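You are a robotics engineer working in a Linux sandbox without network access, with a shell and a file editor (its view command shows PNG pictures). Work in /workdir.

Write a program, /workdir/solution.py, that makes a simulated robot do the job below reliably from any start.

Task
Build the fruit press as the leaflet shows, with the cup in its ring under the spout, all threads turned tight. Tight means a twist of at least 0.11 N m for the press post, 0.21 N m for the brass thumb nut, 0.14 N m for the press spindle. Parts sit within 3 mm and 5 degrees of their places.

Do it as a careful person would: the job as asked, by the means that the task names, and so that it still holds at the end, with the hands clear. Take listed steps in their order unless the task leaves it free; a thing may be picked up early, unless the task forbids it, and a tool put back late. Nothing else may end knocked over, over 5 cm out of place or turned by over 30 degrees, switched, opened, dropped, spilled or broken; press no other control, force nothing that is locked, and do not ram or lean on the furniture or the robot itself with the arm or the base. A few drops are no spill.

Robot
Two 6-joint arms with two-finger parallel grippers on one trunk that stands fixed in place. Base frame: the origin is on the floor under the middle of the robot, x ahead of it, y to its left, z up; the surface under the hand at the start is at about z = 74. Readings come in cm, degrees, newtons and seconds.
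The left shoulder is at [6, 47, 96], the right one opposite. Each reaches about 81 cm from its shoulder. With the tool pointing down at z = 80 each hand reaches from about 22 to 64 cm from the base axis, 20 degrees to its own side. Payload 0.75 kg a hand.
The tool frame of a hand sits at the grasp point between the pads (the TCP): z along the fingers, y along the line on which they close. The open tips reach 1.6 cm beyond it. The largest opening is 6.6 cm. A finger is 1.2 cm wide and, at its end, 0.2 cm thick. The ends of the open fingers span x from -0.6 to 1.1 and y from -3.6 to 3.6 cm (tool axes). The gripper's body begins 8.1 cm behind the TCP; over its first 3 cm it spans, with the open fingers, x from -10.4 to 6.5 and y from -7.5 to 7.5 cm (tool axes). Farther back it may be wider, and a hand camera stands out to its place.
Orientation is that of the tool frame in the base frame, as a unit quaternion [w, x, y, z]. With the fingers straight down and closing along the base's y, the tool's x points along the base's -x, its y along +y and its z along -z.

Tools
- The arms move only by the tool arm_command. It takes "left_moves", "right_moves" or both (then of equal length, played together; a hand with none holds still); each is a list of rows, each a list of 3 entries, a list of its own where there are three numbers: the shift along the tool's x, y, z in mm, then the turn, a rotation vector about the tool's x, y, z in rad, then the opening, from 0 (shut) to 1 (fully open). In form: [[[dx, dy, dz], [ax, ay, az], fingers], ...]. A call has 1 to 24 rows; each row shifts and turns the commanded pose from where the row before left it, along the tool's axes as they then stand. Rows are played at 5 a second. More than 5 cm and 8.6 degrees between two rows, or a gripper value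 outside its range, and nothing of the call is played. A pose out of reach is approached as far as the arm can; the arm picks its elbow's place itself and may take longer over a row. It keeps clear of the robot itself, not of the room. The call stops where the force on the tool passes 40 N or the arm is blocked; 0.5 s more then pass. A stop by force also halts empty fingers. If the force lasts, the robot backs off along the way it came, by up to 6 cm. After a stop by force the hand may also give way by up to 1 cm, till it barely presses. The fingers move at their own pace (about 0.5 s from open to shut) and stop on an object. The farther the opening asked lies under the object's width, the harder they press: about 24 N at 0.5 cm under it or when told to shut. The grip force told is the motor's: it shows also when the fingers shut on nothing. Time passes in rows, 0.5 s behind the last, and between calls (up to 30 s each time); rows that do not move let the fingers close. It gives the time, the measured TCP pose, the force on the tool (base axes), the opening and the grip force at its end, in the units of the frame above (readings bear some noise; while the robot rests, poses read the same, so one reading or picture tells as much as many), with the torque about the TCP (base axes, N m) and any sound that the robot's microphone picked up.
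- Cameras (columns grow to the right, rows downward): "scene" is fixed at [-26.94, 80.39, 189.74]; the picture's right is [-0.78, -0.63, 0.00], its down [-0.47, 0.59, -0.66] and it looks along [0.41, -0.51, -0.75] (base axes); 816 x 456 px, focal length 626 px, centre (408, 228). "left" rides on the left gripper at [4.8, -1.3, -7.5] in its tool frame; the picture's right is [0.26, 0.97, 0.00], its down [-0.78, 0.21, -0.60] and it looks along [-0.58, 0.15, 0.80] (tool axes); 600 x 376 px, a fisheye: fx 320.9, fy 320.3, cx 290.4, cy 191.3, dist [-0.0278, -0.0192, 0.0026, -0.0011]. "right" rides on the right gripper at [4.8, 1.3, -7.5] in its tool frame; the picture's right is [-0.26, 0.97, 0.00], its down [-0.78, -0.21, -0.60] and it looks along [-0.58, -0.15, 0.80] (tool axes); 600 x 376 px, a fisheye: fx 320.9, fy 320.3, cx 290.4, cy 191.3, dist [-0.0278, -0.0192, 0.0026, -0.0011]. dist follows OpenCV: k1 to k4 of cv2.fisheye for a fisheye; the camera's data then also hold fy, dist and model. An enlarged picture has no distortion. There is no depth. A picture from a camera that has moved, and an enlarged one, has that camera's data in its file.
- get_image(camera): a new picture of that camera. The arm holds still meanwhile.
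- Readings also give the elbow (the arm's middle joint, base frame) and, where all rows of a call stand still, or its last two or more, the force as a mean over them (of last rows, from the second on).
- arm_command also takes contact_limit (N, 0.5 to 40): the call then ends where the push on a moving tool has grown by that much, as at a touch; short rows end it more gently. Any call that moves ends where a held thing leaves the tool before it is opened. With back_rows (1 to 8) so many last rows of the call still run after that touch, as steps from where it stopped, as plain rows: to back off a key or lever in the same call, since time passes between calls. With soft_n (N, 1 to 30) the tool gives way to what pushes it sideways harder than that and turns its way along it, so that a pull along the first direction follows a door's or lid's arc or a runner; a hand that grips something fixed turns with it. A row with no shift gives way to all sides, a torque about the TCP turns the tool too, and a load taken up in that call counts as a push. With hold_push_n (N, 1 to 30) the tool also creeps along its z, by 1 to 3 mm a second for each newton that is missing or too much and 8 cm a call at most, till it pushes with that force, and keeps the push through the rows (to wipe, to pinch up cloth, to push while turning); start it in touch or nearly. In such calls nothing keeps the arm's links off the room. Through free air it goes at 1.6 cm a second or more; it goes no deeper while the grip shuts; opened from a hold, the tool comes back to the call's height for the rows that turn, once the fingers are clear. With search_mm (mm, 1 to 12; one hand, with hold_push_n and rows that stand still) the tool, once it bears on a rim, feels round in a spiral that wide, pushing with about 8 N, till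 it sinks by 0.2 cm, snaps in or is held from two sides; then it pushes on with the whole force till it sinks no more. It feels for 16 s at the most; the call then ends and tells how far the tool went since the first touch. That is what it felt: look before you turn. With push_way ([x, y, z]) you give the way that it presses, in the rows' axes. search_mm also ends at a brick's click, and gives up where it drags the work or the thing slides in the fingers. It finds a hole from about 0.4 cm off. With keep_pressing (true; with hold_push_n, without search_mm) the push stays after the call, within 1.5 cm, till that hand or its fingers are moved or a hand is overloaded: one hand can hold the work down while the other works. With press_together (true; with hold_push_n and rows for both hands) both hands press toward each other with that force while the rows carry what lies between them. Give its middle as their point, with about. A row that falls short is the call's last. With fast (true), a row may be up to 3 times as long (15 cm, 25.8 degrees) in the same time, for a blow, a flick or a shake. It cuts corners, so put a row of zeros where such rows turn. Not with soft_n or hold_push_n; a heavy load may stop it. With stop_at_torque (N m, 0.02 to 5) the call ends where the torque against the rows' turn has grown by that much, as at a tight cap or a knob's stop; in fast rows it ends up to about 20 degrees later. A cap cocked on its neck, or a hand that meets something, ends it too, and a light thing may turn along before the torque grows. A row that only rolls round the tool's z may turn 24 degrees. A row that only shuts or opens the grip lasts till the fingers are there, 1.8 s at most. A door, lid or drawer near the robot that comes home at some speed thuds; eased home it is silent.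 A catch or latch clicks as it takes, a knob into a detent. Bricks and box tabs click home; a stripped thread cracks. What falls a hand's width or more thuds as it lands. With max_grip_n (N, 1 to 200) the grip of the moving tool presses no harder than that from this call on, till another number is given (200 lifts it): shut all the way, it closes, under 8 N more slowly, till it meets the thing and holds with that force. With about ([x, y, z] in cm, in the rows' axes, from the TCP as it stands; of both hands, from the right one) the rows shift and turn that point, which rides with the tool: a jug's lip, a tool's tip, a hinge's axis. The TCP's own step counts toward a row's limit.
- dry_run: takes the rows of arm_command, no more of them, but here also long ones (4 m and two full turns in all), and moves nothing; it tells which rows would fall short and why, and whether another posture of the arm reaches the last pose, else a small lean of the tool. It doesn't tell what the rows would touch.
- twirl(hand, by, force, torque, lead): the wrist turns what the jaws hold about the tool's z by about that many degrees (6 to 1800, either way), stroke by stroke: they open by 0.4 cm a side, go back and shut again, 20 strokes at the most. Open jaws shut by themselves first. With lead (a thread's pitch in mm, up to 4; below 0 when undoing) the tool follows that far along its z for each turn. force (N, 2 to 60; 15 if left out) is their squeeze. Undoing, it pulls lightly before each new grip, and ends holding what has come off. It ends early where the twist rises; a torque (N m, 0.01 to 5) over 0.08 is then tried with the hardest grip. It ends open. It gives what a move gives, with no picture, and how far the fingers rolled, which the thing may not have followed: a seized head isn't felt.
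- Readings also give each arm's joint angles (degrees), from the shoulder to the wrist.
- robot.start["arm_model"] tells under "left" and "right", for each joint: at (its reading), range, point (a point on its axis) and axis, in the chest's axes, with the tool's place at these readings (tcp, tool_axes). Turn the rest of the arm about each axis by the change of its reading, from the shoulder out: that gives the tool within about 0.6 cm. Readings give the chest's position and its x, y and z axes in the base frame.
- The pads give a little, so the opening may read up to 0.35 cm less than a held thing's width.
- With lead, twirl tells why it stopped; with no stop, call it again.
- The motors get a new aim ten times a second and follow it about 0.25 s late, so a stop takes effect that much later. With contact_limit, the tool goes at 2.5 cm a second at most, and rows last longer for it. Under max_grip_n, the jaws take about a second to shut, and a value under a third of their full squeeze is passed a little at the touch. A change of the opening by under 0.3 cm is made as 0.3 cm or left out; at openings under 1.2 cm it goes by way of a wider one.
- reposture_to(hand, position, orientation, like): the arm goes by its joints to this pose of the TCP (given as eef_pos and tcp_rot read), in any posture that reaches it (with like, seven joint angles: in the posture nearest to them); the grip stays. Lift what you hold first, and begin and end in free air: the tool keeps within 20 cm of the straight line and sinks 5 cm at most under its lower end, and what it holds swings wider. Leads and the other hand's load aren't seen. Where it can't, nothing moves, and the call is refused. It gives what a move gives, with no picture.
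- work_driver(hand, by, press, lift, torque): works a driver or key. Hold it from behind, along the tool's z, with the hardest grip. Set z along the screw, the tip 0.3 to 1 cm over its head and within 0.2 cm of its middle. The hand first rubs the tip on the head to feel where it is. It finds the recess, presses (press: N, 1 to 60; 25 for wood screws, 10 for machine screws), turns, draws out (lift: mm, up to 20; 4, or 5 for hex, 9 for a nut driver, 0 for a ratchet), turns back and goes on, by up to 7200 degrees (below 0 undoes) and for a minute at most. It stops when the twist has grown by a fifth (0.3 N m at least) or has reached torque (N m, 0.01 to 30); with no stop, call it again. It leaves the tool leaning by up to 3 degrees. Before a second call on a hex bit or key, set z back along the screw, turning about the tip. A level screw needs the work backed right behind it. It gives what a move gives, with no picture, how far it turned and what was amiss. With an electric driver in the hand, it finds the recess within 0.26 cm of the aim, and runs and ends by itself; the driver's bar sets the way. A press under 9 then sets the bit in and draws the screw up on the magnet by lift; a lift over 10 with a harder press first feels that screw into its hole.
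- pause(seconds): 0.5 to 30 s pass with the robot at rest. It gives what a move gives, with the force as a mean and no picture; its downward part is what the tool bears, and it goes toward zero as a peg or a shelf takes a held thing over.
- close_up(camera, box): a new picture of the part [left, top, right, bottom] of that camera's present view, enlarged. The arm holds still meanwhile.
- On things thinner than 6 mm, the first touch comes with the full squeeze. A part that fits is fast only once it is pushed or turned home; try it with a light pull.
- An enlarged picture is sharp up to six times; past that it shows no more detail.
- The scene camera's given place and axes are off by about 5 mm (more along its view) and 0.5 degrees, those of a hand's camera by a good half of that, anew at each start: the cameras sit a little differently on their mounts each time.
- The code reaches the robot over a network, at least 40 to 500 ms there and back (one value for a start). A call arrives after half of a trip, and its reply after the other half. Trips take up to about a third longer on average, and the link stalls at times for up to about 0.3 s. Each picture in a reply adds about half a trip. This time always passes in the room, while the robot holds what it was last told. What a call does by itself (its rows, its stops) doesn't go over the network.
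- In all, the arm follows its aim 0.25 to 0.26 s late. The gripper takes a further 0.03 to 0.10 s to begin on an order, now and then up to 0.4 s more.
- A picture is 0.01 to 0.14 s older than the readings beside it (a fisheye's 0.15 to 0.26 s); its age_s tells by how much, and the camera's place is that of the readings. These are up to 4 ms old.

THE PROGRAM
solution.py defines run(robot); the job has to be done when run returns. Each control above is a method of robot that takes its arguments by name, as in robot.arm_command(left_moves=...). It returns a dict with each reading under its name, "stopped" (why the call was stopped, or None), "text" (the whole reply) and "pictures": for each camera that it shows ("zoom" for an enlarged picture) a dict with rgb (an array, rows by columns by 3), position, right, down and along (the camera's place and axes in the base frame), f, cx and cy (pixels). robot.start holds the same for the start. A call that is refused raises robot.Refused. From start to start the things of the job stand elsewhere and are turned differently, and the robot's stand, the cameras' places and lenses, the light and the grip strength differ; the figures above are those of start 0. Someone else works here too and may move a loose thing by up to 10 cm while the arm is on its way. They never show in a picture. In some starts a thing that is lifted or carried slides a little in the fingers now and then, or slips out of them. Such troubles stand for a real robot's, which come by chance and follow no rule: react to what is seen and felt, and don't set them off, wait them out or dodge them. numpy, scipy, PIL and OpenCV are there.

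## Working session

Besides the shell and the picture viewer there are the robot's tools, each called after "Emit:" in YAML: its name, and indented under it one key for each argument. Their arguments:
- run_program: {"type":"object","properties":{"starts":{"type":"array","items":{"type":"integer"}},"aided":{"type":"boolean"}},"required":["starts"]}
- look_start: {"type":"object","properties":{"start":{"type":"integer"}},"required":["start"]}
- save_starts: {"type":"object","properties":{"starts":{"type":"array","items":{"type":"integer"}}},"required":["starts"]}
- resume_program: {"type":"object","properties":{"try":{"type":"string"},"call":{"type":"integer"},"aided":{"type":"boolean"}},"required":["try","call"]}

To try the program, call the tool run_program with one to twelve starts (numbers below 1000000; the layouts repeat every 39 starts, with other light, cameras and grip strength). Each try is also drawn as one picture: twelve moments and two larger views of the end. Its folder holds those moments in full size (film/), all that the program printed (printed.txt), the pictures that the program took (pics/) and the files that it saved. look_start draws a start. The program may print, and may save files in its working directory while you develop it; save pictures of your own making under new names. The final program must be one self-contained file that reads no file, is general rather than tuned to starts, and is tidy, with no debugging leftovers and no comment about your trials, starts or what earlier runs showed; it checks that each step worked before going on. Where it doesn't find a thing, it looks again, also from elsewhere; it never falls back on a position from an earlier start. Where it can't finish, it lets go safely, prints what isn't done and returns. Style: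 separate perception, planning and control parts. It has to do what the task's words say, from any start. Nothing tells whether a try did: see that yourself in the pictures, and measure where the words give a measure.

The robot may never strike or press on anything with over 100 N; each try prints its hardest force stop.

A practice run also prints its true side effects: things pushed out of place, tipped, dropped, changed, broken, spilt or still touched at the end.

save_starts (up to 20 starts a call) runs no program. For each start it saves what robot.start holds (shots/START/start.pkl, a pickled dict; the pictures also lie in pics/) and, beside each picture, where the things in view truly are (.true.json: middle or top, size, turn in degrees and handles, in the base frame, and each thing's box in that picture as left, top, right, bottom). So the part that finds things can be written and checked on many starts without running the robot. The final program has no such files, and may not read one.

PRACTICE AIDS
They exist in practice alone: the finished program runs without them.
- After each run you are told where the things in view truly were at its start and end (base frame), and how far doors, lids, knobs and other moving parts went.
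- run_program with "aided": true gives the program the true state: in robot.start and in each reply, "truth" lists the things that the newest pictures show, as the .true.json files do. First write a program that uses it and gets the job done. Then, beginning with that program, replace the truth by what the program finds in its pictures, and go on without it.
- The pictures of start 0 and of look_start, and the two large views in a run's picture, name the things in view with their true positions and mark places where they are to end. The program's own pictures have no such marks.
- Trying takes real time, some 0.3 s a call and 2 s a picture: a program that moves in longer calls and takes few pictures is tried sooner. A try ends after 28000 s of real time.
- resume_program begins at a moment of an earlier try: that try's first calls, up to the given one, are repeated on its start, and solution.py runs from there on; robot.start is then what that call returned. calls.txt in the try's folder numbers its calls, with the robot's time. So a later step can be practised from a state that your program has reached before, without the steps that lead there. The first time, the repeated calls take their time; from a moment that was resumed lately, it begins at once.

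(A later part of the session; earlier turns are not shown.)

```bash
cd /workdir && cat src/e_scene.py
```

```text
# ======================================================================================================================
# Perception: what is where
# ======================================================================================================================

class Part:
    """A thing of the job. It stands free at a pose, or has a seat in a rack or the press, or is held in a hand.

    If it is missing, it has only the pose at which it was last seen."""

    def __init__(self, name, shape):
        self.name, self.shape = name, shape
        self.pose = self.rack = self.seat = self.target = self.taken_at = self.last_seen = None

    @property
    def solids(self):
        return [] if self.pose is None else placed(self.pose, self.shape.solids)


class Top(namedtuple("Top", "level low high")):
    """A level area, between its lowest and highest corner."""

    def has(self, place):
        return (self.low < place[:2]).all() and (place[:2] < self.high).all()

    def around(self, place, within):
        return self._replace(low=np.maximum(self.low, place[:2] - within), high=np.minimum(self.high, place[:2] + within))


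class World:
    """All that is known about the bench."""

    def __init__(self, calibration):
        self.calibration = calibration
        self.base = Part("base", BASE)
        self.stave_rack, self.post_rack = Part("stave rack", STAVE_RACK), Part("post rack", POST_RACK)
        self.staves = self._racked("stave", STAVE, self.stave_rack, STAVE_SEATS)
        self.posts = self._racked("post", POST, self.post_rack, POST_SEATS)
        self.nuts = self._racked("nut", NUT, self.post_rack, NUT_SEATS)
        self.hoop, self.ram, self.yoke = Part("hoop", HOOP), Part("ram", RAM), Part("yoke", YOKE)
        self.spindle, self.cup, self.leaflet = Part("spindle", SPINDLE), Part("cup", CUP), Part("leaflet", LEAFLET)
        self.loose = [self.stave_rack, self.post_rack, self.hoop, self.ram, self.yoke, self.cup, self.leaflet, self.spindle]
        self.parts = [self.base, *self.loose, *self.staves, *self.posts, *self.nuts]
        self.surveyed = False

    @staticmethod
    def _racked(name, shape, rack, seats):
        parts = [Part(f"{name} {k + 1}", shape) for k in range(len(seats))]
        for part, seat in zip(parts, seats):
            part.rack, part.seat = rack, seat
        return parts

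    @property
    def press(self):
        return self.calibration.press

    def contents(self, rack):
        return [part for part in self.parts if part.rack is rack]

    def shape_of(self, part, without=None):
        """A part's shape with whatever stands in it."""
        return part.shape.joined([(inner.shape, inner.seat) for inner in self.contents(part) if inner is not without])

    def put(self, part, frame):
        part.pose = frame
        for inner in self.contents(part):
            inner.pose = None if frame is None else frame @ inner.seat

    def build_in(self, part, seat, target):
        part.rack, part.seat, part.pose, part.target = self.base, seat, self.press @ seat, target

    def take_out(self, part, frame):
        """Takes note that a part is in no seat, but has this pose."""
        part.rack = part.seat = part.target = None
        self.put(part, frame)

    def settle(self, part, frame, target):
        """Takes note of where a part is seen, in its place or not."""
        self.take_out(part, frame)
        if target.holds(part.shape, inv(self.press) @ frame):
            self.build_in(part, inv(self.press) @ frame, target)

    def lose(self, part, frame):
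        part.last_seen = frame
        self.take_out(part, None)

    @property
    def missing(self):
        return [part for part in self.parts if part.last_seen is not None]

    def seated(self, target):
        return next((part for part in self.parts if part.target is target), None)

    def supply(self, shape):
        """The parts of a shape that are still to be built in; one that has come out of its rack goes first."""
        parts = [part for part in self.parts if part.shape is shape and not part.target]
        return [part for part in parts if not part.rack][:1] or parts

    def has_twin(self, part, frame):
        """Whether another part of the same shape already fills much of the room that a part would take at a pose."""
        twins = Solids([solid for other in self.parts if other.shape is part.shape and other is not part for solid in other.solids])
        return np.mean(twins.clearance(moved(frame, balls_in(part.shape.solids)[:, :3])[:, None], 0, 1) < 0.3) > 0.3

    def vacancy(self, part, rest=np.eye(4)):
        """The test whether a part, in one of its rests, could be at a pose without being deep in another part."""
        others, balls = Solids(self.part_solids([part, *self.contents(part)])), balls_in(placed(rest, self.shape_of(part).solids))
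        return lambda frame: (others.clearance(moved(frame, balls[:, :3])[None], balls[:, 3], 1)[0] > -1.3
                              and not self.has_twin(part, frame @ rest))

    def part_solids(self, without=()):
        self.put(self.base, self.press)
        return [solid for part in self.parts if part not in without for solid in part.solids]

    def tops(self):
        """The level tops on which loose parts may rest, the bench first."""
        middle = self.press[:2, 3]
        tops = [Top(TABLE, middle - [25, 63], middle + [40, 63]), Top(TABLE + BOARD_TOP, middle - [19, 17], middle + [13, 17])]
        if self.surveyed:
            racks = [corners_of(rack.solids[0]) for rack in (self.stave_rack, self.post_rack)]
            tops += [Top(rack[:, 2].max(), rack[:, :2].min(0) - 2, rack[:, :2].max(0) + 2) for rack in racks]
            tops.append(Top(TABLE + SLOT_TOP, middle - 10, middle + 10))
        return tops

    def obstacles(self, without=()):
        """Everything that an arm has to keep off, with all the room that parts not yet found might fill."""
        x, y = self.press[:2, 3]
        solids = room_solids(self.press) + self.part_solids(without)
        solids += [tube(17, (0, 14), frame=standing(*part.last_seen[:2, 3], TABLE)) for part in self.missing]
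        if not self.surveyed:
            solids.append(block((0, 200), both(200), (0, TABLE + 17)))
        if self.leaflet.pose is None:
            solids.append(block((x + 17, 200), (y - 60, y + 5), (0, TABLE + 27)))
        return solids


Finding = namedtuple("Finding", "pose support share")
NOTHING = Finding(np.eye(4), 0.0, 0.0)
LEAFLET_YAWS = np.arange(-40, 41, 2.0)
UPRIGHT, LYING, FOUND = spread([0.6, 0.6, 0.12], [0.3, 0.3, 3]), spread([0.6, 0.6, 0.5], [10, 6, 4]), 0.42

# How far a load may be from where the fingers took it, ever wider: its slide, its lean toward a pad and its swing.
LOAD_DOUBTS = (0.25, 1.2, 3), (0.3, 1.2, 7), (0.6, 3, 14), (0.8, 5, 25)


def footprint(picture, top):
    """The middle and half sizes of the piece of a top that a picture shows, or None."""
    cells = np.stack(grid(*(np.arange(top.low[i], top.high[i] + 1, 2.0) for i in (0, 1)), top.level + 2), 1)
    cells = cells[picture.shows(np.eye(4), cells), :2]
    return ((cells.min(0) + cells.max(0)) / 2, np.ptp(cells, axis=0) / 2 + 3) if len(cells) > 12 else None


def finding_in(picture, shape, guess, doubt):
    """How well a shape, fitted near a guess, agrees with the edges and colours of one picture."""
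    fit = fit_shape([picture], shape, guess, doubt)
    share = fit.seen / len(shape.edges)
    return Finding(fit.pose, fit.support * min(1, 0.2 + colour_support(picture, shape, fit.pose)), share * (fit.seen >= 20))


def confirmed(pictures, shape, guess, doubt):
    """Fits a shape in each picture by itself, as the cameras' poses disagree a little, and blends what they find."""
    findings = [finding_in(picture, shape, guess, doubt) for picture in pictures]
    supports, shares = np.array([finding[1:] for finding in findings]).T
    weights = shares * supports ** 4 + 1e-9
    twist = weights @ to_twist(inv(guess) @ np.array([finding.pose for finding in findings])) / weights.sum()
    return Finding(guess @ from_twist(twist), shares ** 2 @ supports / ((shares ** 2).sum() + 0.02), shares.sum())


def find_shape(pictures, shape, tops, vacant=lambda frame: True, doubt=UPRIGHT, yaws=None):
    """The vacant pose on one of some tops at which a shape agrees best with some pictures."""
    leads, spots = [], np.array([point for _, point in shape.spots])
    for picture, top in itertools.product(pictures, tops):
        area = footprint(picture, top)
        leads += [(score, frame, picture) for score, frame in (likely_places(picture, shape, area, yaws, top.level) if area else ())
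                  if top.has(frame[:3, 3]) and picture.shows(frame, spots).mean() > 0.25 and vacant(frame)]
    findings = [finding_in(picture, shape, guess, doubt) for _, guess, picture in sorted(leads, key=lambda lead: -lead[0])[:10]]
    distinct = []
    for finding in sorted(findings, key=lambda finding: -finding.support * finding.share / (finding.share + 0.1)):
        if len(distinct) < 3 and all(norm(finding.pose[:3, 3] - other[:3, 3]) > 1.5 for other in distinct):
            distinct.append(finding.pose)
    return max((confirmed(pictures, shape, guess, doubt) for guess in distinct), key=lambda found: found.support, default=NOTHING)


class Eyes:
    """Takes pictures with the hands' cameras and keeps the calibration and the world up to date with them."""

    def __init__(self, robot, world, arms):
        self.robot, self.world, self.arms, self.calibration = robot, world, arms, world.calibration
        self.zoom = Zoom(robot.start["pictures"]["left"])
        self.scene = self.press_in_scene = None

    def _aim(self, picture, without=()):
        """Gives a picture its camera's true pose and all that may hide something from it, but for some parts."""
        without = [inner for part in without for inner in (part, *self.world.contents(part))]
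        if picture.anchored is None:
            picture.camera = self.arms[picture.hand].chain.camera(picture.joints)
        else:
            picture.camera = self.world.press @ picture.anchored
        picture.hiders = picture.robot_solids + room_solids(self.world.press)[1:2] + self.world.part_solids(without)
        picture.hiders += [solid for part, solids in picture.loads if part not in without for solid in solids]
        return picture

    def photograph(self, hand, points, margin=0.04, without=()):
        """An enlarged picture that holds some points."""
        arm, mount = self.arms[hand], self.arms[hand].chain.mount
        box = self.zoom.box_for(moved(inv(arm.tool @ mount), points), margin)
        picture = Picture(self.robot.close_up(camera=hand, box=box)["pictures"]["zoom"])
        picture.hand, picture.joints, picture.anchored = hand, arm.joints, None
        for sign in (1, -1):
            picture.cover(moved(inv(mount), finger_corners(arm.width, sign, (1.7, -4.4, -5.6))), 0.012 * picture.focal)
        picture.robot_solids = [solid for other in self.arms.values() if other is not arm
                                for solid in other.solids]
        picture.loads = [(other.load, other.load_solids) for other in self.arms.values() if other.load]
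        return self._aim(picture, without)

    def _from_scene(self, data):
        """A picture of the scene camera, with the arms covered up."""
        picture = Picture(data)
        for solid in (solid for arm in self.arms.values() for solid in arm.solids):
            picture.cover(moved(inv(picture.camera), corners_of(solid)), 1)
        picture.hand, picture.robot_solids, picture.loads = "scene", [], []
        return picture

    def overview(self, reply):
        """Finds the press roughly in the picture of the scene camera. Tells whether that worked."""
        self.scene = self._from_scene(reply["pictures"]["scene"])
        found = find_shape([self.scene], BASE, [Top(TABLE, (25, -25), (72, 35))], doubt=spread([1, 1, 0.3], [0.4, 0.4, 3]),
                           yaws=np.arange(-20, 21, 4.0))
        if found.support > 0.25:
            self.calibration.expect(found.pose[:2, 3], 2.0 if found.support > 0.55 else 4.0)
        return found.support > 0.55

    def align_scene(self):
        """Measures where the scene camera takes the press to be, once the press's true place is known."""
        self.press_in_scene = press = self.world.press
        fit = fit_shape([self.overlook(press[:3, 3], 18)], BASE, press, spread([1.5, 1.5, 0.7], [0.4, 0.4, 1]))
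        note("scene", support=fit.support, err=to_twist(inv(press) @ fit.pose))
        if fit.support > 0.5:
            self.press_in_scene = fit.pose

    def overlook(self, place, within):
        """An enlarged piece of the scene camera's view that shows the bench round a place."""
        points = corners_of(block(both(within), both(within), (0, within), standing(*place[:2], TABLE)))
        pixels = self.scene.pixels(moved(inv(self.scene.stated), points)).clip(0, self.scene.size).astype(int)
        box = [*pixels.min(0).tolist(), *pixels.max(0).tolist()]
        picture = self._from_scene(self.robot.close_up(camera="scene", box=box)["pictures"]["zoom"])
        picture.anchored = inv(self.press_in_scene) @ picture.stated
        return picture

    def sight_press(self, hand):
        """Looks at the press and calibrates with it. Tells whether it was seen."""
        calibration, arm = self.calibration, self.arms[hand]
        doubt = calibration.doubt(hand, arm.joints)
        off = math.sqrt(np.trace(doubt[:3, :3])) + 10 * math.sqrt(np.trace(doubt[3:, 3:]))
        corners = [corners_of(solid) for solid in BASE.solids if off > 0.3 or solid[0][2, 3] > 2]
        picture = self.photograph(hand, moved(calibration.press, np.vstack(corners)), 0.02 + min(0.3, off / 50), [self.world.base])
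        fit = fit_shape([picture], BASE, calibration.press, 2 * doubt)
        if fit.support < 0.7 and off > 0.25:
            area, yaws = (calibration.press[:3, 3], min(30, 3 + 2 * off)), yaw_of(calibration.press) + np.arange(-9, 10, 3.0)
            leads = [lead for lift in (-3, -1.5, 0, 1.5, 3) for lead in likely_places(picture, BASE, area, yaws, TABLE + lift, 0.4, 2)]
            fits = [fit_shape([picture], BASE, guess, spread(1, 3)) for _, guess in sorted(leads, key=lambda lead: -lead[0])[:3]]
            fit = max([fit, *fits], key=lambda fit: fit.support * (fit.seen >= 60))
        note("press", hand, off=off, support=fit.support, seen=fit.seen, err=to_twist(inv(calibration.press) @ fit.pose) * [1, 1, 1, 57, 57, 57], show=(picture, BASE, fit.pose), quiet=off < 0.3 and fit.support > 0.7)
        if fit.seen < 60 or fit.support < (0.7 if off > 0.25 else 0.55):
            return False
        calibration.add(hand, arm.joints, inv(picture.camera) @ fit.pose, fit.information)
        return True

    def at_press(self, hand, part, points):
        """A close picture of a part by the press, its camera anchored to the rest of the press as it shows there."""
        world, picture = self.world, self.photograph(hand, points, 0.15, [self.world.base])
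        shape, doubt = world.shape_of(world.base, part), self.calibration.doubt(hand, picture.joints)
        picture.hiders += part.solids
        fit = fit_shape([picture], shape, world.press, 3 * doubt)
        note("anchor", hand, support=fit.support, seen=fit.seen, err=to_twist(inv(world.press) @ fit.pose) * [1, 1, 1, 57, 57, 57], show=(picture, shape, fit.pose))
        if fit.seen >= 40 and fit.support > 0.45:
            seen = inv(picture.camera) @ fit.pose
            if fit.support > 0.6:
                self.calibration.add(hand, picture.joints, seen, fit.information)
            picture.anchored = inv(seen)
        return picture

    def measure(self, part, pictures, guess, doubts):
        """The pose of a part that is about where it is guessed to be, or None. A wider doubt has to pay off."""
        pictures, fit = [self._aim(picture, [part]) for picture in pictures], None
        for doubt in doubts:
            if fit is None or fit.support < 0.75:
                wider = fit_shape(pictures, part.shape, guess, doubt)
                fit = wider if fit is None or (wider.support > fit.support + 0.05 and wider.seen > 0.7 * fit.seen) else fit
        for picture in pictures:
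            note("measure", part.name, picture.hand, support=fit.support, seen=fit.seen, err=to_twist(inv(guess) @ fit.pose) * [1, 1, 1, 57, 57, 57], show=(picture, part.shape, fit.pose))
        return fit.pose if fit.seen >= 12 and fit.support > part.shape.least_support else None

    def measure_load(self, arm, pictures):
        """Measures how a hand holds its load. Tells whether the load was seen."""
        guess, pads = arm.load_pose, arm.tool @ shift(PAD_MIDDLE, 0, 1.0)
        seen = self.measure(arm.load, pictures, guess, [spread_about(guess, pads, [slide, 0.1, slide], [lean, swing, 1.2])
                                                        for slide, lean, swing in LOAD_DOUBTS])
        if seen is not None:
            arm.in_tool = inv(arm.tool) @ seen
        return seen is not None

    def locate(self, hand, part):
        """Looks closely at a part, and at the rack that it stands in. Tells whether it is still about there."""
        world = self.world
        picture = self.photograph(hand, moved(part.pose, part.shape.corners), 0.25 if part.rack else 0.1)
        if part.rack:
            stages = [(part.rack, world.shape_of(part.rack), [0.6, 0.6, 0.12], [0.3, 0.3, 3]),
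                      (part, part.shape, [0.1, 0.1, 0.05], [1.5, 1.5, 2])]
        elif lean_of(part.pose) < 20:
            stages = [(part, part.shape, [0.6, 0.6, 0.12], [1, 1, 3])]
        else:
            stages = [(part, part.shape, [0.4, 0.4, 0.08], [1, 1, 3])]
        for seen, shape, shifts, degrees in stages:
            doubt = spread_about(seen.pose, pose(moved(seen.pose, seen.shape.middle)), shifts, degrees)
            fit = fit_shape([self._aim(picture, [seen])], shape, seen.pose, doubt)
            note("locate", seen.name, support=fit.support, colour=colour_support(picture, seen.shape, fit.pose), seen=fit.seen, err=to_twist(inv(seen.pose) @ fit.pose) * [1, 1, 1, 57, 57, 57], show=(picture, shape, fit.pose))
            if (fit.seen < 12 or fit.support < seen.shape.least_support - 0.05
                    or colour_support(picture, seen.shape, fit.pose, unseen=1.0) < seen.shape.least_colour):
                return False
            world.put(seen, fit.pose)
        return True

    def locate_load(self, arm, holder):
        """The pose at which one hand's camera sees the other hand's load, or None."""
        guess, part = holder.load_pose, holder.load
        picture = self.photograph(arm.hand, moved(guess, part.shape.corners), 0.1)
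        return self.measure(part, [picture], guess, [spread_about(guess, holder.tool, shifts, degrees)
                                                     for shifts, degrees in ((0.3, 2), (0.5, 5))])

    def scan(self, hand):
        """A wide picture of what lies beyond the fingers."""
        return self.photograph(hand, moved(self.arms[hand].chain.camera(self.arms[hand].joints), [(-0.65, -1.1, 1), (0.65, 0.2, 1)]), 0)

    def search(self, part, pictures, near=None, guesses=()):
        """The pose at which some pictures show a loose part: at a guessed one, near a place or anywhere; or None."""
        world = self.world
        tops = [top if near is None else top.around(near, 16) for top in world.tops()]
        pictures = [self._aim(picture, [part]) for picture in pictures]
        findings = [confirmed(pictures, part.shape, guess, spread([0.4, 0.4, 0.4], [2, 2, 3])) for guess in guesses]
        if part is world.spindle:
            findings.append(self._racked_spindle(pictures))
        else:
            findings.append(find_shape(pictures, world.shape_of(part), tops if world.surveyed else tops[:1],
                                       world.vacancy(part), yaws=LEAFLET_YAWS if part is world.leaflet else None))
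        for rest in part.shape.rests if world.surveyed or part is world.spindle else ():
            found = find_shape(pictures, part.shape.laid(rest), tops, world.vacancy(part, rest), LYING)
            findings.append(found._replace(pose=found.pose @ rest))
        note("search", part.name, supports=np.array([f.support for f in findings]))
        found = max(findings, key=lambda found: found.support * (not world.has_twin(part, found.pose)))
        note("found", at=found.pose[:3, 3], yaw=yaw_of(found.pose), lean=lean_of(found.pose), show=(pictures[-1], part.shape, found.pose) if world.surveyed else None)
        return found.pose if found.support > FOUND and not world.has_twin(part, found.pose) else None

    def _racked_spindle(self, pictures):
        if self.world.post_rack.pose is None:
            return NOTHING
        upright, doubt = self.world.post_rack.pose @ SPINDLE_SEAT, spread([0.4, 0.4, 0.15], [1, 1, 10])
        picture = max(pictures, key=lambda picture: picture.shows(upright, SPINDLE.edges[:, :3]).sum())
        turned = [finding_in(picture, SPINDLE, upright @ turn("z", yaw), doubt) for yaw in range(0, 180, 20)]
        return confirmed(pictures, SPINDLE, max(turned, key=lambda found: found.support).pose, doubt)
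```

```bash
cd /workdir && cat src/h_job.py
```

```text
# ======================================================================================================================
# The job
# ======================================================================================================================

SHORT_STROKE, FIRM_TWIST, CRANK_PUSH, ARM_FRICTION = 35, 0.24, 8.0, 10.0

# How far a part may be from where it was left.
IN_SEAT, ON_BOARD = spread([0.1, 0.1, 0.3], [2, 2, 3]), spread([0.25, 0.25, 0.05], [0.3, 0.3, 3])
ON_STUD, IN_BUSH = spread([0.03, 0.03, 0.3], [0.2, 0.2, 2]), spread([0.05, 0.05, 0.12], [0.7, 0.7, 10])

# Rounds of the first look: where, from the press, each hand's camera looks on its own side, and where the scene's.
SURVEYS = [(((-12, 10), (14, 12), (14, 38), (-8, 46), (-6, 28)), ((28, -25),)),
           (((-14, 22), (4, 18), (22, 26), (6, 52), (-14, 56)), ((0, -42), (0, -10), (0, 22), (0, 50), (28, 10)))]


class Job:
    def __init__(self, robot):
        start = robot.start
        self.robot = robot
        self.calibration = Calibration({hand: inv(tool_reading(start, hand)) @ Picture(start["pictures"][hand]).stated for hand in SIDES})
        self.arms = {}
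        self.arms.update({hand: Arm(robot, chain, self.arms) for hand, chain in self.calibration.chains.items()})
        self.world = World(self.calibration)
        self.eyes = Eyes(robot, self.world, self.arms)

    def other(self, arm):
        return self.arms[other_hand(arm.hand)]

    @property
    def holder(self):
        return next((arm for arm in self.arms.values() if arm.load), None)

    def space(self, arm, opening=None, without=()):
        """The room that an arm has as things stand."""
        other, load = self.other(arm), arm.load and placed(arm.in_tool, arm.load.shape.solids)
        solids = self.world.obstacles(without) + other.solids + other.load_solids
        return Space(arm.chain, solids, max(arm.width, arm.opening) if opening is None else opening, load)

    def make_room(self, arm, postures):
        """Parks the other arm if it is in the way of some postures."""
        other = self.other(arm)
        if not other.load and Space(arm.chain, other.solids).clearance(postures).min() < 3:
            self.park(other)

    def route(self, arm, joints, margin):
        """A free way to a posture, if possible one that keeps the load upright; or None."""
        space = self.space(arm)
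        path = space.route(arm.joints, joints, margin, arm.in_tool[:3, 2]) if arm.load else None
        return space.route(arm.joints, joints, margin) if path is None else path

    def go(self, arm, joints, margin=2.5):
        """Takes an arm to a posture on a free way."""
        if np.isnan(joints).any():
            raise Stuck(f"the place is out of the {arm.hand} arm's reach")
        if np.abs(joints - arm.joints).max() < 0.01:
            return
        if not arm.in_step:
            arm.get_in_step()
        self.make_room(arm, joints[None])
        path = self.route(arm, joints, margin)
        if path is None and np.abs(joints - parking(arm.hand)).max() > 5:
            self.park(self.other(arm))
            path = self.route(arm, joints, margin)
        if path is None:
            raise Stuck(f"no free way for the {arm.hand} arm")
        if not arm.follow(path, 0.8 if arm.load else 1.0):
            raise Stuck(f"the {arm.hand} arm was stopped on its way")

    def park(self, arm):
        if np.abs(arm.joints - parking(arm.hand)).max() > 5:
            self.go(arm, parking(arm.hand))
            arm.get_in_step()

    def wake(self):
        """Brings both hands over the bench; one that starts by the wall or beyond it first climbs clear of it."""
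        sure = self.eyes.overview(self.robot.start)
        for arm in self.arms.values():
            aside = arm.tool[1, 3] - self.world.press[1, 3]
            if aside > 45:
                if aside < 72 and arm.tool[2, 3] < WALL_TOP - 2:
                    arm.follow(np.linspace(arm.joints, arm.joints + [20, 0, 0, 0, 0, 0], 9), 0.5)
                arm.follow(way_up(arm.chain, arm.joints, WALL_TOP + 9), 0.5)
                arm.follow(np.linspace(arm.joints, np.where([1, 0, 0, 0, 0, 1], parking(arm.hand), arm.joints), 30))
            arm.follow(np.linspace(arm.joints, parking(arm.hand), 30))
            arm.get_in_step()
        if not sure:
            self.eyes.overview(self.robot.get_image(camera="scene"))

    def calibrate(self, arm):
        """Looks at the press from postures that differ as much as they can."""
        hand, calibration = arm.hand, self.calibration
        tried = [arm.joints]
        while len(tried) < 15:
            count = sum(sighting.hand == hand for sighting in calibration.sightings)
            if count >= 7:
                return
            margin = 5.0 if count < 2 else 3.0
            postures, far = viewpoints(self.space(arm), moved(calibration.press, (-2, 0, 5)), (26, 32, 40), margin)
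            novelty = norm((postures[:, None] - tried) * [2, 1.5, 1, 0.7, 1, 0.5], axis=2).min(1)
            downward = -arm.chain.tool(postures)[:, 2, 2]
            merit = np.minimum(novelty, 40 + 30 * count) - far - 0.12 * np.abs(postures - arm.joints).max(1)
            tried.append(postures[(merit + 100 * downward / (1 + count)).argmax()])
            self.go(arm, tried[-1], margin)
            self.eyes.sight_press(hand)
        raise Stuck(f"the {hand} camera does not find the press")

    def look_at(self, arm, target, distances, avoid=()):
        """Moves a camera to look down at a point, if it can from a place that differs from those to avoid."""
        postures, far = viewpoints(self.space(arm), target, distances)
        if len(postures):
            tools = arm.chain.tool(postures)
            merit = -150 * tools[:, 2, 2] - far - 0.15 * np.abs(postures - arm.joints).max(1)
            for place in avoid:
                merit -= 6 * (15 - norm((tools @ arm.chain.mount)[:, :3, 3] - place, axis=1)).clip(0)
            self.go(arm, postures[merit.argmax()])
        return len(postures) > 0

    def survey(self):
        """Calibrates both arms and finds all parts; for those that do not show at once, it looks from other places."""
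        world, pictures = self.world, []
        for arm in self.arms.values():
            self.calibrate(arm)
            self.park(arm)
        self.eyes.align_scene()
        for spots, overlooked in SURVEYS:
            for arm in self.arms.values():
                for x, y in spots:
                    if self.look_at(arm, moved(world.press, (x, y * SIDES[arm.hand], 2)), (40, 46)):
                        pictures.append(self.eyes.scan(arm.hand))
                self.park(arm)
            pictures += [self.eyes.overlook(moved(world.press, (x, y, 0)), 20) for x, y in overlooked]
            for part in world.loose:
                if part.pose is None:
                    world.put(part, self.eyes.search(part, pictures))
            unseen = [part for part in world.loose if part.pose is None and part is not world.leaflet]
            self.pictures = pictures
            if not unseen:
                world.surveyed = True
                return
        raise Stuck(f"the {unseen[0].name} is not found")

    def lost(self, part, sign):
        """Takes note that a part is not where it was thought to be, and gives the trouble to raise."""
        self.world.lose(part, part.pose)
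        return Stuck(f"the {part.name} has to be found again: {sign}")

    def find(self, part, target):
        """Looks for a missing part from several places: first about where it was last seen, then all over the bench."""
        world, near, pictures = self.world, moved(part.last_seen, part.shape.middle), []
        guesses = [frame for frame in (part.last_seen, part.taken_at, world.press @ target.seats[0], world.press @ target.home)
                   if frame is not None and norm(frame[:2, 3] - near[:2]) < 8]
        all_over = [moved(world.press, (x, y * side, 0)) for side in (1, -1) for x, y in SURVEYS[0][0]]
        for spots, about in (([near] * 2, near), ([near], near), (all_over, None)):
            for x, y, _ in spots:
                spot = np.array([x, y, TABLE + 2])
                arm = min(self.arms.values(), key=lambda arm: norm(arm.chain.stand[:3, 3] - spot))
                if self.look_at(arm, spot, (36, 42), [picture.camera[:3, 3] for picture in pictures]):
                    pictures.append(self.eyes.scan(arm.hand))
            seen = self.eyes.search(part, pictures, about, guesses) if pictures else None
            if seen is not None:
                part.last_seen = None
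                world.settle(part, seen, target)
                return
        raise Stuck(f"the {part.name} is not found")

    def study(self, part):
        """If a part lies on its side, measures that from two places close by, as it may lean on something."""
        if lean_of(part.pose) < 20:
            return
        middle, pictures = moved(part.pose, part.shape.middle), []
        arm = min(self.arms.values(), key=lambda arm: norm(arm.chain.stand[:3, 3] - middle))
        for _ in range(2):
            if self.look_at(arm, middle, (17, 20, 24), [picture.camera[:3, 3] for picture in pictures]):
                pictures.append(self.eyes.photograph(arm.hand, moved(part.pose, part.shape.corners), 0.1, [part]))
        for shifts, degrees in ((0.7, 7), (0.3, 4)):
            seen = self.eyes.measure(part, pictures, part.pose, [spread_about(part.pose, pose(middle), shifts, degrees)])
            if seen is None:
                raise self.lost(part, "it no longer lies where it did")
            part.pose = seen

    def close_on(self, arm, part, frame, grip):
        """From a little way back, shuts the fingers on a part that has some pose. Tells whether they hold it."""
        goal = frame @ grip.tool
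        arm.line(goal @ shift(z=-1.8), 0.5)
        arm.approach(goal, -1.2 * goal[:3, 2], [(PAD_MIDDLE, 0, 1.0)], 0.2, 4)
        if arm.stopped:
            return False
        error = to_twist(inv(goal) @ arm.tool)
        arm.open_to(0)
        note("closed", part.name, width=arm.width, wanted=grip.width, error=error * [1, 1, 1, 57, 57, 57], grip=self.robot.last[arm.hand + "_gripper_force"])
        if not -0.45 < arm.width - grip.width < 0.25:
            return False
        arm.load, arm.load_width, arm.in_tool = part, arm.width, inv(grip.tool @ from_twist(error * [1, 0, 1, 0, 1, 0]))
        return True

    def let_go(self, arm):
        arm.load = None
        if not arm.opening:
            arm.open_to(opening_for(arm.width + 0.1, RELEASE_GAP))
        arm.withdraw(2, 0.25)
        arm.withdraw(3, 0.5)

    def lift(self, arm, way):
        """Lifts a load out of its seat. Tells whether it came; one that binds is eased and then pulled straight up."""
        start = arm.tool
        for attempt in range(3):
            if attempt:
                arm.relax()
                arm.push((PAD_MIDDLE, 0, 1.0), (2 + 3 * attempt) * UP, arm.joints)
            arm.line(pose(way) @ start, 0.3, free=False)
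            note("lifted", rise=(arm.tool - start)[:3, 3], force=arm.force)
            if (arm.tool - start)[2, 3] > way[2] - 1.2:
                return True
        arm.line(start, 0.3, free=False)
        return False

    def pick_up(self, parts, target):
        """Takes one of some like parts. Gives the arm that holds it."""
        world = self.world
        self.study(parts[0])
        cost, hand, part, variant, grip, gap = plan_pick(world, parts, target)
        if not np.isfinite(cost):
            raise Stuck(f"no hand can grip the {part.name}")
        note("pick", part.name, hand, cost=cost, gap=gap, width=grip.width, at=moved(grip.tool, (PAD_MIDDLE, 0, 1)), tilt=180 - lean_of(part.pose @ variant @ grip.tool))
        arm = self.arms[hand]
        arm.opening = opening_for(grip.width, gap)
        self.go(arm, arm.chain.joints_for(part.pose @ variant @ grip.tool @ shift(z=-5)))
        if not self.eyes.locate(hand, part):
            raise self.lost(part, "it is no longer where it was")
        if not self.close_on(arm, part, part.pose @ variant, grip):
            raise self.lost(part, "the fingers missed it")
        part.taken_at, in_press = part.pose, inv(world.press) @ part.pose
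        world.take_out(part, None)
        by_seat = norm((in_press - target.seats[0])[:3, 3]) < 2.5
        if not self.lift(arm, world.press[:3, :3] @ target.way_out(in_press) if by_seat else LIFT * UP):
            part.pose = arm.load_pose
            self.let_go(arm)
            raise Stuck(f"the {part.name} binds in its seat")
        return arm

    def hand_over(self, giver, costs):
        """Passes a load to the other hand, whose grips have some costs. Tells whether that worked."""
        taker, part, world = self.other(giver), giver.load, self.world
        met = meeting(giver.chain, taker.chain, giver.grip, part.shape, np.where(costs < AWKWARD - 1, costs, np.inf), world.obstacles())
        if not met:
            return False
        _, posture, grip = met
        note("hand over", part.name, cost=met[0], at=moved(grip.tool, (PAD_MIDDLE, 0, 1)))
        self.go(giver, posture)
        self.eyes.measure_load(giver, [self.eyes.photograph(giver.hand, moved(giver.load_pose, part.shape.corners))])
        taker.opening = opening_for(grip.width, TAKING_GAP)
        self.go(taker, taker.chain.joints_for(giver.load_pose @ grip.tool @ shift(z=-5)))
        seen = self.eyes.locate_load(taker, giver)
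        taken = seen is not None and self.close_on(taker, part, seen, grip)
        self.let_go(giver if taken else taker)
        self.park(giver if taken else taker)
        return taken

    def set_down(self, arm, target=None):
        """Puts a load on a free spot, from where a target can be served if one is given."""
        part = arm.load
        spot = plan_rest(self.world, arm.chain, part, arm.grip, target)
        if spot is None and self.hand_over(arm, np.array([grip.cost for grip in part.shape.grips])):
            arm = self.holder
            spot = plan_rest(self.world, arm.chain, part, arm.grip, target)
        if spot is None:
            raise Stuck(f"there is no place to set the {part.name} down")
        note("set down", part.name, at=(inv(self.world.press) @ spot)[:3, 3])
        self.go(arm, arm.chain.joints_for(shift(z=LIFT) @ spot @ inv(arm.in_tool)))
        arm.line(shift(z=-0.4) @ spot @ inv(arm.in_tool), 0.25, free=False)
        arm.relax()
        part.pose = pose((*arm.load_pose[:2, 3], spot[2, 3]), spot[:3, :3])
        self.let_go(arm)

    def choose_seat(self, arm, target):
        """The seat at which a hand can best let go of its load, turning the load's frame to suit; or None."""
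        shape, world = arm.load.shape, self.world
        costs = putting_costs(arm.chain, world.obstacles(), shape, [arm.grip], target.within(world.press))[0]
        seat, way = np.unravel_index(costs.argmin(), costs.shape)
        note("seat", target.name, cost=costs.min(), seat=seat)
< truncated lines 281-342 >
...goal < target.mouth - 0.7:
                arm.line(tool_at(goal - lag) @ arm.bias, 0.22, free=False)
                note("pushed", goal=goal - floor, lag=lag, at=to_twist(inv(press @ seat) @ arm.load_pose) * [1, 1, 1, 57, 57, 57], force=arm.force)
                if height() > entered or height() < floor + 0.15:
                    break
        if not target.seats[0][2, 3] - 0.35 < height() < min(floor + 0.3, entered) or (target.on_stud and self.askew(arm, seat)):
            arm.line(tool_at(target.mouth + target.hover[2]), 0.25, free=False)
            return False
        if target.lead_in:
            arm.venture(press @ shift(z=-lag) @ lead @ inv(arm.in_tool) @ arm.bias, 0.35, free=False)
            note("led in", at=to_twist(inv(press @ seat) @ arm.load_pose) * [1, 1, 1, 57, 57, 57], force=arm.force, torque=arm.torque)
        arm.relax()
        return True

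    def slide_in(self, arm, target, seat):
        """Sets a load down short of its seat and slides it there. Tells whether it got there; if not, it is drawn back."""
        press = self.world.press
        goal, back = press @ shift(z=-0.1) @ seat @ inv(arm.in_tool), press[:3, :3] @ (target.hover * [1, 1, 0])
        arm.line(pose(back) @ goal, 0.25, free=False)
        arm.line(pose(back / 3) @ goal, 0.25, free=False)
        off = arm.approach(goal, back / 3, [arm.in_tool[:3, 3]], target.play, loose=UP)
        note("slid", at=to_twist(inv(self.world.press @ seat) @ arm.load_pose) * [1, 1, 1, 57, 57, 57], force=arm.force)
        if off > 0.2:
            arm.line(pose(back) @ goal, 0.25, free=False)
        return off <= 0.2

    def inspect(self, arm, part, doubt):
        """Measures a part that this hand has let go of in the press, and checks that it sits in its place."""
        world, target = self.world, part.target
        for attempt in range(2):
            self.attend(arm, arm.joints, part.pose, part.shape, [self.other(arm).eye] * attempt)
            pictures = self.look_at_seat(part, part.pose)
            seen = self.eyes.measure(part, pictures, world.press @ part.seat, [doubt, 9 * doubt])
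            if seen is not None:
                note("placed", part.name, off=to_twist(inv(world.press @ part.seat) @ seen) * [1, 1, 1, 57, 57, 57], at=(inv(world.press) @ seen)[:3, 3], yaw=yaw_of(inv(world.press) @ seen))
            if seen is not None and (attempt or target.holds(part.shape, inv(world.press) @ seen)):
                world.settle(part, seen, target)
                if not part.target:
                    raise Stuck(f"the {part.name} does not sit in its place")
                return
        raise self.lost(part, "it is not seen in its place")

    def fit_part(self, shape, target):
        """Brings a part of some shape into its seat."""
        world, eyes = self.world, []
        for attempt in range(8):
            arm = self.holder or self.pick_up(world.supply(shape), target)
            part, seat = arm.load, self.choose_seat(arm, target)
            if seat is None or len(eyes) == 4:
                costs = putting_costs(self.other(arm).chain, world.obstacles(), shape, shape.grips, target.within(world.press))
                if len(eyes) == 4 or not self.hand_over(arm, costs.min((1, 2))):
                    self.set_down(arm, target)
                eyes = []
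            elif self.aim(arm, target, seat, eyes[attempt % 2:]) and (self.slide_in if target.slides else self.put_in)(arm, target, seat):
                yaw = yaw_of(inv(world.press) @ arm.load_pose)
                world.build_in(part, standing(*seat[:3, 3], yaw) if target.thread else target.home, target)
                self.let_go(arm)
                self.inspect(arm, part, ON_BOARD if target.slides else IN_SEAT)
                return
            else:
                eyes.append(self.other(arm).eye)
        raise Stuck(f"the {target.name} does not go in")

    def stroke(self, arm, sweep, part, degrees, steps=1, **options):
        """Grips a part, turns it by up to some degrees, and swings back open.

        Gives the turn, and the greatest twist at the ends of the steps in which it was made."""
        thread, bearings = part.target.thread, sweep.bearings[:1 + round(degrees / 5)]
        frames = self.world.press @ part.seat @ shift(z=thread.pitch * (bearings - bearings[0]) / 360)
        tools, twists = sweep.tools(frames, bearings), []
        arm.open_to(0)
        if not -0.45 < arm.width - thread.hold.width < 0.25:
            raise self.lost(part, "the fingers that were to turn it missed it")
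        for piece in np.array_split(tools[1:], min(steps, len(tools) - 1)):
            through = arm.trace(piece, 1.3 if degrees > SHORT_STROKE else 0.7, free=False, **options)
            twists.append(arm.torque[2])
            if not through:
                break
        reached = gap_between(tools, arm.tool)[1].argmin()
        note("stroke", turned=bearings[0] - bearings[reached], width=arm.width, twist=np.array(twists), off=to_twist(inv(tools[reached]) @ arm.tool)[:3], true=tr(self.robot, 'press post' if thread is POST_THREAD else 'brass thumb nut'))
        arm.opening = opening_for(thread.hold.width, SWEEP_GAP)
        if not through or steps > 1:
            arm.open_to(arm.opening)
        if not through:
            arm.get_in_step()
        arm.trace(sweep.tools(frames[reached], bearings[reached::-1]), 1.3)
        return bearings[0] - bearings[reached], max(twists)

    def screw_home(self, part, target):
        """Turns a post or a nut, which sits on its thread, down till it is tight.

        Long strokes take it most of the way. In short ones the fingers, which hold more than the twist that is asked
        for, slip on it without being thrown off. The last stroke goes in steps, to read the twist."""
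        thread, world, home = target.thread, self.world, target.home
        ends = [world.press @ target.seats[0], world.press @ home]
        sweeps = [plan_sweep(arm.chain, world.obstacles([part]), ends, thread.hold) for arm in self.arms.values()]
        if not any(sweeps):
            raise Stuck(f"no hand can turn the {target.name}")
        sweep = max(sweep for sweep in sweeps if sweep)
        arm = self.arms[sweep.hand]
        note("sweep", sweep.hand, tilt=sweep.tilt, span=np.ptp(sweep.bearings))

        def seat_with(left):
            return home @ shift(z=thread.pitch * left / 360)

        for attempt in range(4):
            left = np.clip(360 * (part.seat[2, 3] - home[2, 3]) / thread.pitch, 0, 360 * thread.turns)
            long_strokes = attempt < 2 and left > 450
            self.make_room(arm, arm.chain.joints_for(sweep.tools(ends[0], sweep.bearings)))
            arm.opening = opening_for(thread.hold.width, SWEEP_GAP)
            world.build_in(part, seat_with(left), target)
            first = sweep.tools(part.pose, sweep.bearings[0])
            self.go(arm, arm.chain.joints_for(first @ shift(z=-2)))
            arm.line(first, 0.4)
            due, twists = left - 240 if long_strokes else min(1.3 * left + 120, 700), [0, 0]
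            while due > 20 and min(twists[-2:]) < FIRM_TWIST:
                if long_strokes:
                    turned, twist = self.stroke(arm, sweep, part, due, stop_at_torque=0.27)
                    due = due if turned > min(due, np.ptp(sweep.bearings)) - 30 else 0
                else:
                    turned, twist = self.stroke(arm, sweep, part, SHORT_STROKE)
                due, left, twists = due - max(turned, 20), max(0, left - turned), twists + [twist]
                world.build_in(part, seat_with(left), target)
            twist = 0 if long_strokes else self.stroke(arm, sweep, part, SHORT_STROKE, 7)[1]
            self.let_go(arm)
            self.inspect(arm, part, ON_STUD)
            if part.seat[2, 3] - home[2, 3] < 0.06 and twist > 1.25 * thread.twist:
                return
        raise Stuck(f"the {target.name} does not get tight")

    def lean_on(self, arm, crank, foot):
        """Pushes ever harder, square to a bar that has stopped. Tells whether it stands firm.

        The reading of a push holds the joints' friction as far as the push runs along the arm."""
        angle = crank.angle_of(arm.tool, foot)
        for ahead in (-14, 5):
            arm.line(crank.tools(foot, angle + ahead), 0.35, free=False)
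        posture, angle = arm.joints, crank.angle_of(arm.tool, foot)
        way, touch = crank.way_at(angle), moved(arm.tool, crank.finger)
        along = abs(way @ turn("z", crank.bearing)[:3, 0])
        needed, felt = CRANK_PUSH + ARM_FRICTION * along, 0
        for force in np.arange(3, 20 + 8 * along, 2):
            arm.push(crank.finger, force * (way - 0.35 * UP), posture)
            slide = moved(arm.tool, crank.finger) - touch
            note("lean", force=force, F=-arm.force @ way, need=needed, went=slide @ way, slide=slide, read=arm.force, radius=norm((moved(arm.tool, crank.finger) - foot)[:2]))
            if norm(slide[:2]) > 1.5 or slide[2] > 0.7:
                break
            felt = max(felt, -arm.force @ way)
            if arm.stopped or felt > needed:
                break
        arm.relax()
        return felt > needed - 2

    def push_round(self, arm, crank, foot, start, closing):
        """Makes one stroke of a crank, in small steps if the spindle is closing on the ram. Tells whether it stood firm."""
        step = 10 if closing else 30
        for angle in np.arange(start, crank.span, step):
            goal = min(angle + step, crank.span)
            arm.trace(crank.tools(foot, np.linspace(angle, goal, 4)[1:]), 0.35, free=False)
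            reached = crank.angle_of(arm.tool, foot)
            note("push", angle=int(reached), lag=goal - reached, up=(arm.tool - crank.tools(foot, goal))[2, 3], F=-arm.force @ crank.way_at(reached), radius=norm((moved(arm.tool, crank.finger) - foot)[:2]))
            if arm.stopped:
                arm.get_in_step()
            elif goal - reached < (13 if closing else 24) and -arm.force @ crank.way_at(reached) < CRANK_PUSH + ARM_FRICTION:
                continue
            return self.lean_on(arm, crank, foot)
        return False

    def crank_home(self, part, target):
        """Pushes the spindle's bar round, half a turn at a time, till the spindle bears hard on the ram."""
        world, pitch = self.world, target.thread.pitch
        ends = [(world.press @ seat)[:3, 3] for seat in (target.seats[0], target.home)]
        cranks = [plan_crank(arm.chain, world.obstacles([part]), *ends) for arm in self.arms.values()]
        if not any(cranks):
            raise Stuck(f"no hand can turn the {target.name}")
        crank = max(crank for crank in cranks if crank)
        arm = self.arms[crank.hand]
        note("crank", crank)
        for _ in range(2 * target.thread.turns + 6):
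            arm.opening, foot = 0, part.pose[:3, 3]
            start = crank.entry(arm.chain, part.pose)[0]
            bar = start + (crank.first - yaw_of(part.pose) - start) % 180
            self.make_room(arm, arm.chain.joints_for(crank.tools(foot, np.linspace(start, crank.span, 6))))
            self.go(arm, arm.chain.joints_for(crank.HOP @ crank.tools(foot, start)), 1.0)
            arm.line(crank.tools(foot, start), 0.4, free=False)
            firm = self.push_round(arm, crank, foot, start, part.seat[2, 3] < target.home[2, 3] + 0.5)
            reached = crank.angle_of(arm.tool, foot)
            if not arm.in_step:
                arm.get_in_step()
            arm.line(crank.tools(foot, reached - 8), 0.35, free=False)
            arm.line(crank.HOP @ crank.tools(foot, reached - 8), 0.4)
            turned = max(0, reached + crank.AHEAD - bar)
            world.build_in(part, part.seat @ standing(0, 0, -pitch * turned / 360, -turned), target)
            self.inspect(arm, part, IN_BUSH)
            if firm and part.seat[2, 3] < target.home[2, 3] + 0.3:
                arm.opening = FULL_OPENING / 2
                return
        raise Stuck(f"the {target.name} does not get tight")

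    def fetch_early(self, part, target):
        """Moves a part from behind the press to the front, if the press would bar the way to it once it is built."""
        world = self.world
        if part in world.missing:
            self.find(part, target)
        if not self.holder and moved(inv(world.press) @ part.pose, part.shape.middle)[0] > 0:
            self.study(part)
            if barred_later(world, part, target):
                self.pick_up([part], target)
        if self.holder:
            self.set_down(self.holder, target)

    def install(self, shape, target):
        """Does one step of the leaflet, or what is left of it."""
        for part in self.world.missing:
            self.find(part, target)
        if not self.world.seated(target):
            self.fit_part(shape, target)
        if target.thread:
            (self.screw_home if target.on_stud else self.crank_home)(self.world.seated(target), target)

    def free_hands(self):
        """After some trouble, takes the push off both arms and draws empty hands back from what they are at."""
        for arm in self.arms.values():
            if not arm.in_step:
                arm.get_in_step()
            if not arm.load and (not arm.opening or self.space(arm).clearance(arm.joints[None])[0] < 1):
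                arm.relax()
                self.let_go(arm)

    def persist(self, work, *details, attempts=6):
        """Does some work, and after each trouble gets the hands free and takes it up again."""
        for attempt in range(attempts):
            try:
                if attempt:
                    self.free_hands()
                return work(*details)
            except (Stuck, self.robot.Refused) as trouble:
                if isinstance(trouble, Slipped):
                    self.world.lose(trouble.part, trouble.frame)
                if attempt == attempts - 1:
                    raise Stuck(trouble) from trouble
                print(f"Again: {trouble}.")
                note("trouble", trouble)

    def stand_clear(self):
        """Sets down whatever a hand still holds and takes both hands away from the press."""
        for arm in self.arms.values():
            if arm.load:
                self.set_down(arm)
        for arm in self.arms.values():
            self.park(arm)


def run(robot):
    job, steps = Job(robot), list(STEPS)
    try:
        job.persist(job.wake, attempts=2)
        job.persist(job.survey, attempts=3)
        job.persist(job.fetch_early, job.world.spindle, SPINDLE_TARGET)
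        job.persist(job.fetch_early, job.world.cup, CUP_TARGET)
        while steps:
            job.persist(job.install, *steps[0])
            steps.pop(0)
    except Stuck as trouble:
        print(f"Not done, since {trouble}: {', '.join(target.name for _, target in steps)}.")
    try:
        job.persist(job.stand_clear, attempts=3)
    except Stuck as trouble:
        print(f"The hands are not clear of the work, since {trouble}.")
```

```bash
cd /workdir && grep -n "yoke" runs/041_start21/notes.txt | head -50; ls runs/041_start21/show | grep -E "61[0-9]|62[0-9]|63[0-9]"; sed -n '/^def colour_support/,/^def /p' src/d_vision.py; sed -n '/def colours/,/^    def /p' src/d_vision.py
```

```text
24:[68] search yoke supports=[0.75]
465:[608] pick yoke right cost=3.84 gap=0.55 width=3.00 at=[-2.58  0.    0.96] tilt=49.98
466:[613] locate yoke support=0.76 colour=0.00 seen=159 err=[ 0.04 -0.04 -0.01 -0.22  0.03  0.  ]
467:[613] trouble the yoke has to be found again: it is no longer where it was 
468:[620] search yoke supports=[0.8  0.79]
470:[620] pick yoke right cost=4.26 gap=0.55 width=3.00 at=[-2.58  0.    0.96] tilt=50.02
471:[622] locate yoke support=0.75 colour=0.11 seen=200 err=[ 0.04 -0.02  0.07 -1.55 -0.07  0.11]
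472:[622] trouble the yoke has to be found again: it is no longer where it was 
473:[629] search yoke supports=[0.81 0.77]
475:[629] pick yoke right cost=4.38 gap=0.55 width=3.00 at=[-2.58  0.    0.96] tilt=50.09
476:[631] locate yoke support=0.78 colour=0.03 seen=201 err=[ 0.03  0.06  0.03 -1.75 -0.16  0.03]
477:[631] trouble the yoke has to be found again: it is no longer where it was 
478:[638] search yoke supports=[0.8  0.77]
480:[638] pick yoke right cost=4.43 gap=0.55 width=3.00 at=[-2.57  0.    0.97] tilt=44.79
481:[641] locate yoke support=0.78 colour=1.00 seen=160 err=[ 0.11 -0.02  0.08 -0.68 -0.22  0.15]
484:[645] closed yoke width=2.96 wanted=3.00 error=[-0.03 -0.06  0.02 -0.07 -0.31 -0.13] grip=27.00
486:[646] seat yoke cost=0.61 seat=0
490:[651] measure yoke left support=0.74 seen=231 err=[-0.08  0.02  0.01  0.53 -0.11 -0.07]
491:[651] measure yoke right support=0.74 seen=231 err=[-0.08  0.02  0.01  0.53 -0.11 -0.07]
502:[664] measure yoke left support=0.81 seen=372 err=[ 0.08 -0.03 -0.01 -0.32  0.06 -0.09]
503:[664] measure yoke right support=0.81 seen=372 err=[ 0.08 -0.03 -0.01 -0.32  0.06 -0.09]
504:[664] placed yoke off=[ 0.08 -0.03 -0.01 -0.32  0.06 -0.09] at=[ 0.03  0.08 18.17] yaw=89.91
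505:[664] DONE yoke 
0613_locate_yoke.jpg
0620_found.jpg
0622_locate_yoke.jpg
0629_found.jpg
0631_locate_yoke.jpg
0638_found.jpg
def colour_support(picture, shape, frame, unseen=0.0):
    """The share of a posed shape's visible spots that have their colour, for the colour that does worst."""
    points, shares = np.array([point for _, point in shape.spots]), {}
    pixels = picture.pixels(moved(inv(picture.camera) @ frame, points)).round().astype(int)
    for (colour, _), (x, y), shown in zip(shape.spots, pixels, picture.shows(frame, points)):
        if shown:
            shares.setdefault(colour, []).append(picture.colours[colour][y, x] / 255)
    return min(map(np.mean, shares.values()), default=unseen)


def likely_places(picture, shape, area, yaws=None, level=TABLE, cell=0.3, count=4):
    def colours(self):
        """How well each pixel passes for each colour that the parts have, from 0 to 255."""
        rgb = cv2.GaussianBlur(self.rgb, (0, 0), 1.0).astype(np.float32) + 4
        ratios = np.log(rgb[..., :2] / rgb[..., 1:])
        grey = (np.abs(ratios).max(2) < 0.2) & (rgb[..., 1] > 70) & (self.covered == 0)
        bench = np.median(rgb[grey], 0) if grey.sum() > 500 else np.full(3, 130.0)
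        red, green, blue = np.moveaxis(np.log(rgb / bench), 2, 0)

        def above(value, low, high):
            return ((value - low) / (high - low)).clip(0, 1).astype(np.float32)

        warm, reddish = above(red - blue, 0.2, 0.4), above(red - 3 * green + 2 * blue, -0.2, 0.1)
        bright = above(np.maximum(red, green), -0.65, -0.4)
        shares = {"red": warm * reddish, "wood": warm * (1 - reddish), "plain": 1 - warm, "light": bright,
                  "brass": warm * above(2 * green - red - blue, 0.17, 0.35),
                  "metal": (1 - warm) * above(cv2.dilate(green, np.ones((3, 3))), -0.45, -0.05),
                  "dark": (1 - warm) * (1 - bright), "paper": above(red - blue, 0.04, 0.1) * above(blue, -0.6, -0.4)}
        return {name: (255 * share).astype(np.uint8) for name, share in shares.items()}

    def profiles(self, pixels, normals, signs, steps):
```

```bash
cd /workdir && python -c "
from PIL import Image
ims=[Image.open('runs/041_start21/show/'+n) for n in ('0613_locate_yoke.jpg','0622_locate_yoke.jpg','0631_locate_yoke.jpg')]
W=sum(i.width for i in ims); H=max(i.height for i in ims)
m=Image.new('RGB',(W,H)); x=0
for i in ims: m.paste(i,(x,0)); x+=i.width
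m.save('/tmp/m.png'); print(m.size)"; grep -n "least_colour" src/*.py; sed -n '/^YOKE = /,/^[A-Z_]* = /p' src/c_parts.py
```

```text
(1800, 600)
src/c_parts.py:51:    def __init__(self, spacing, period=360, weight=0.0, least_support=0.45, least_colour=0.0):
src/c_parts.py:53:        self.least_support, self.least_colour = least_support, least_colour
src/c_parts.py:273:    shape = Shape(0.6, 180, weight=1.2, least_colour=0.5)
src/e_scene.py:317:                    or colour_support(picture, seen.shape, fit.pose, unseen=1.0) < seen.shape.least_colour):
```

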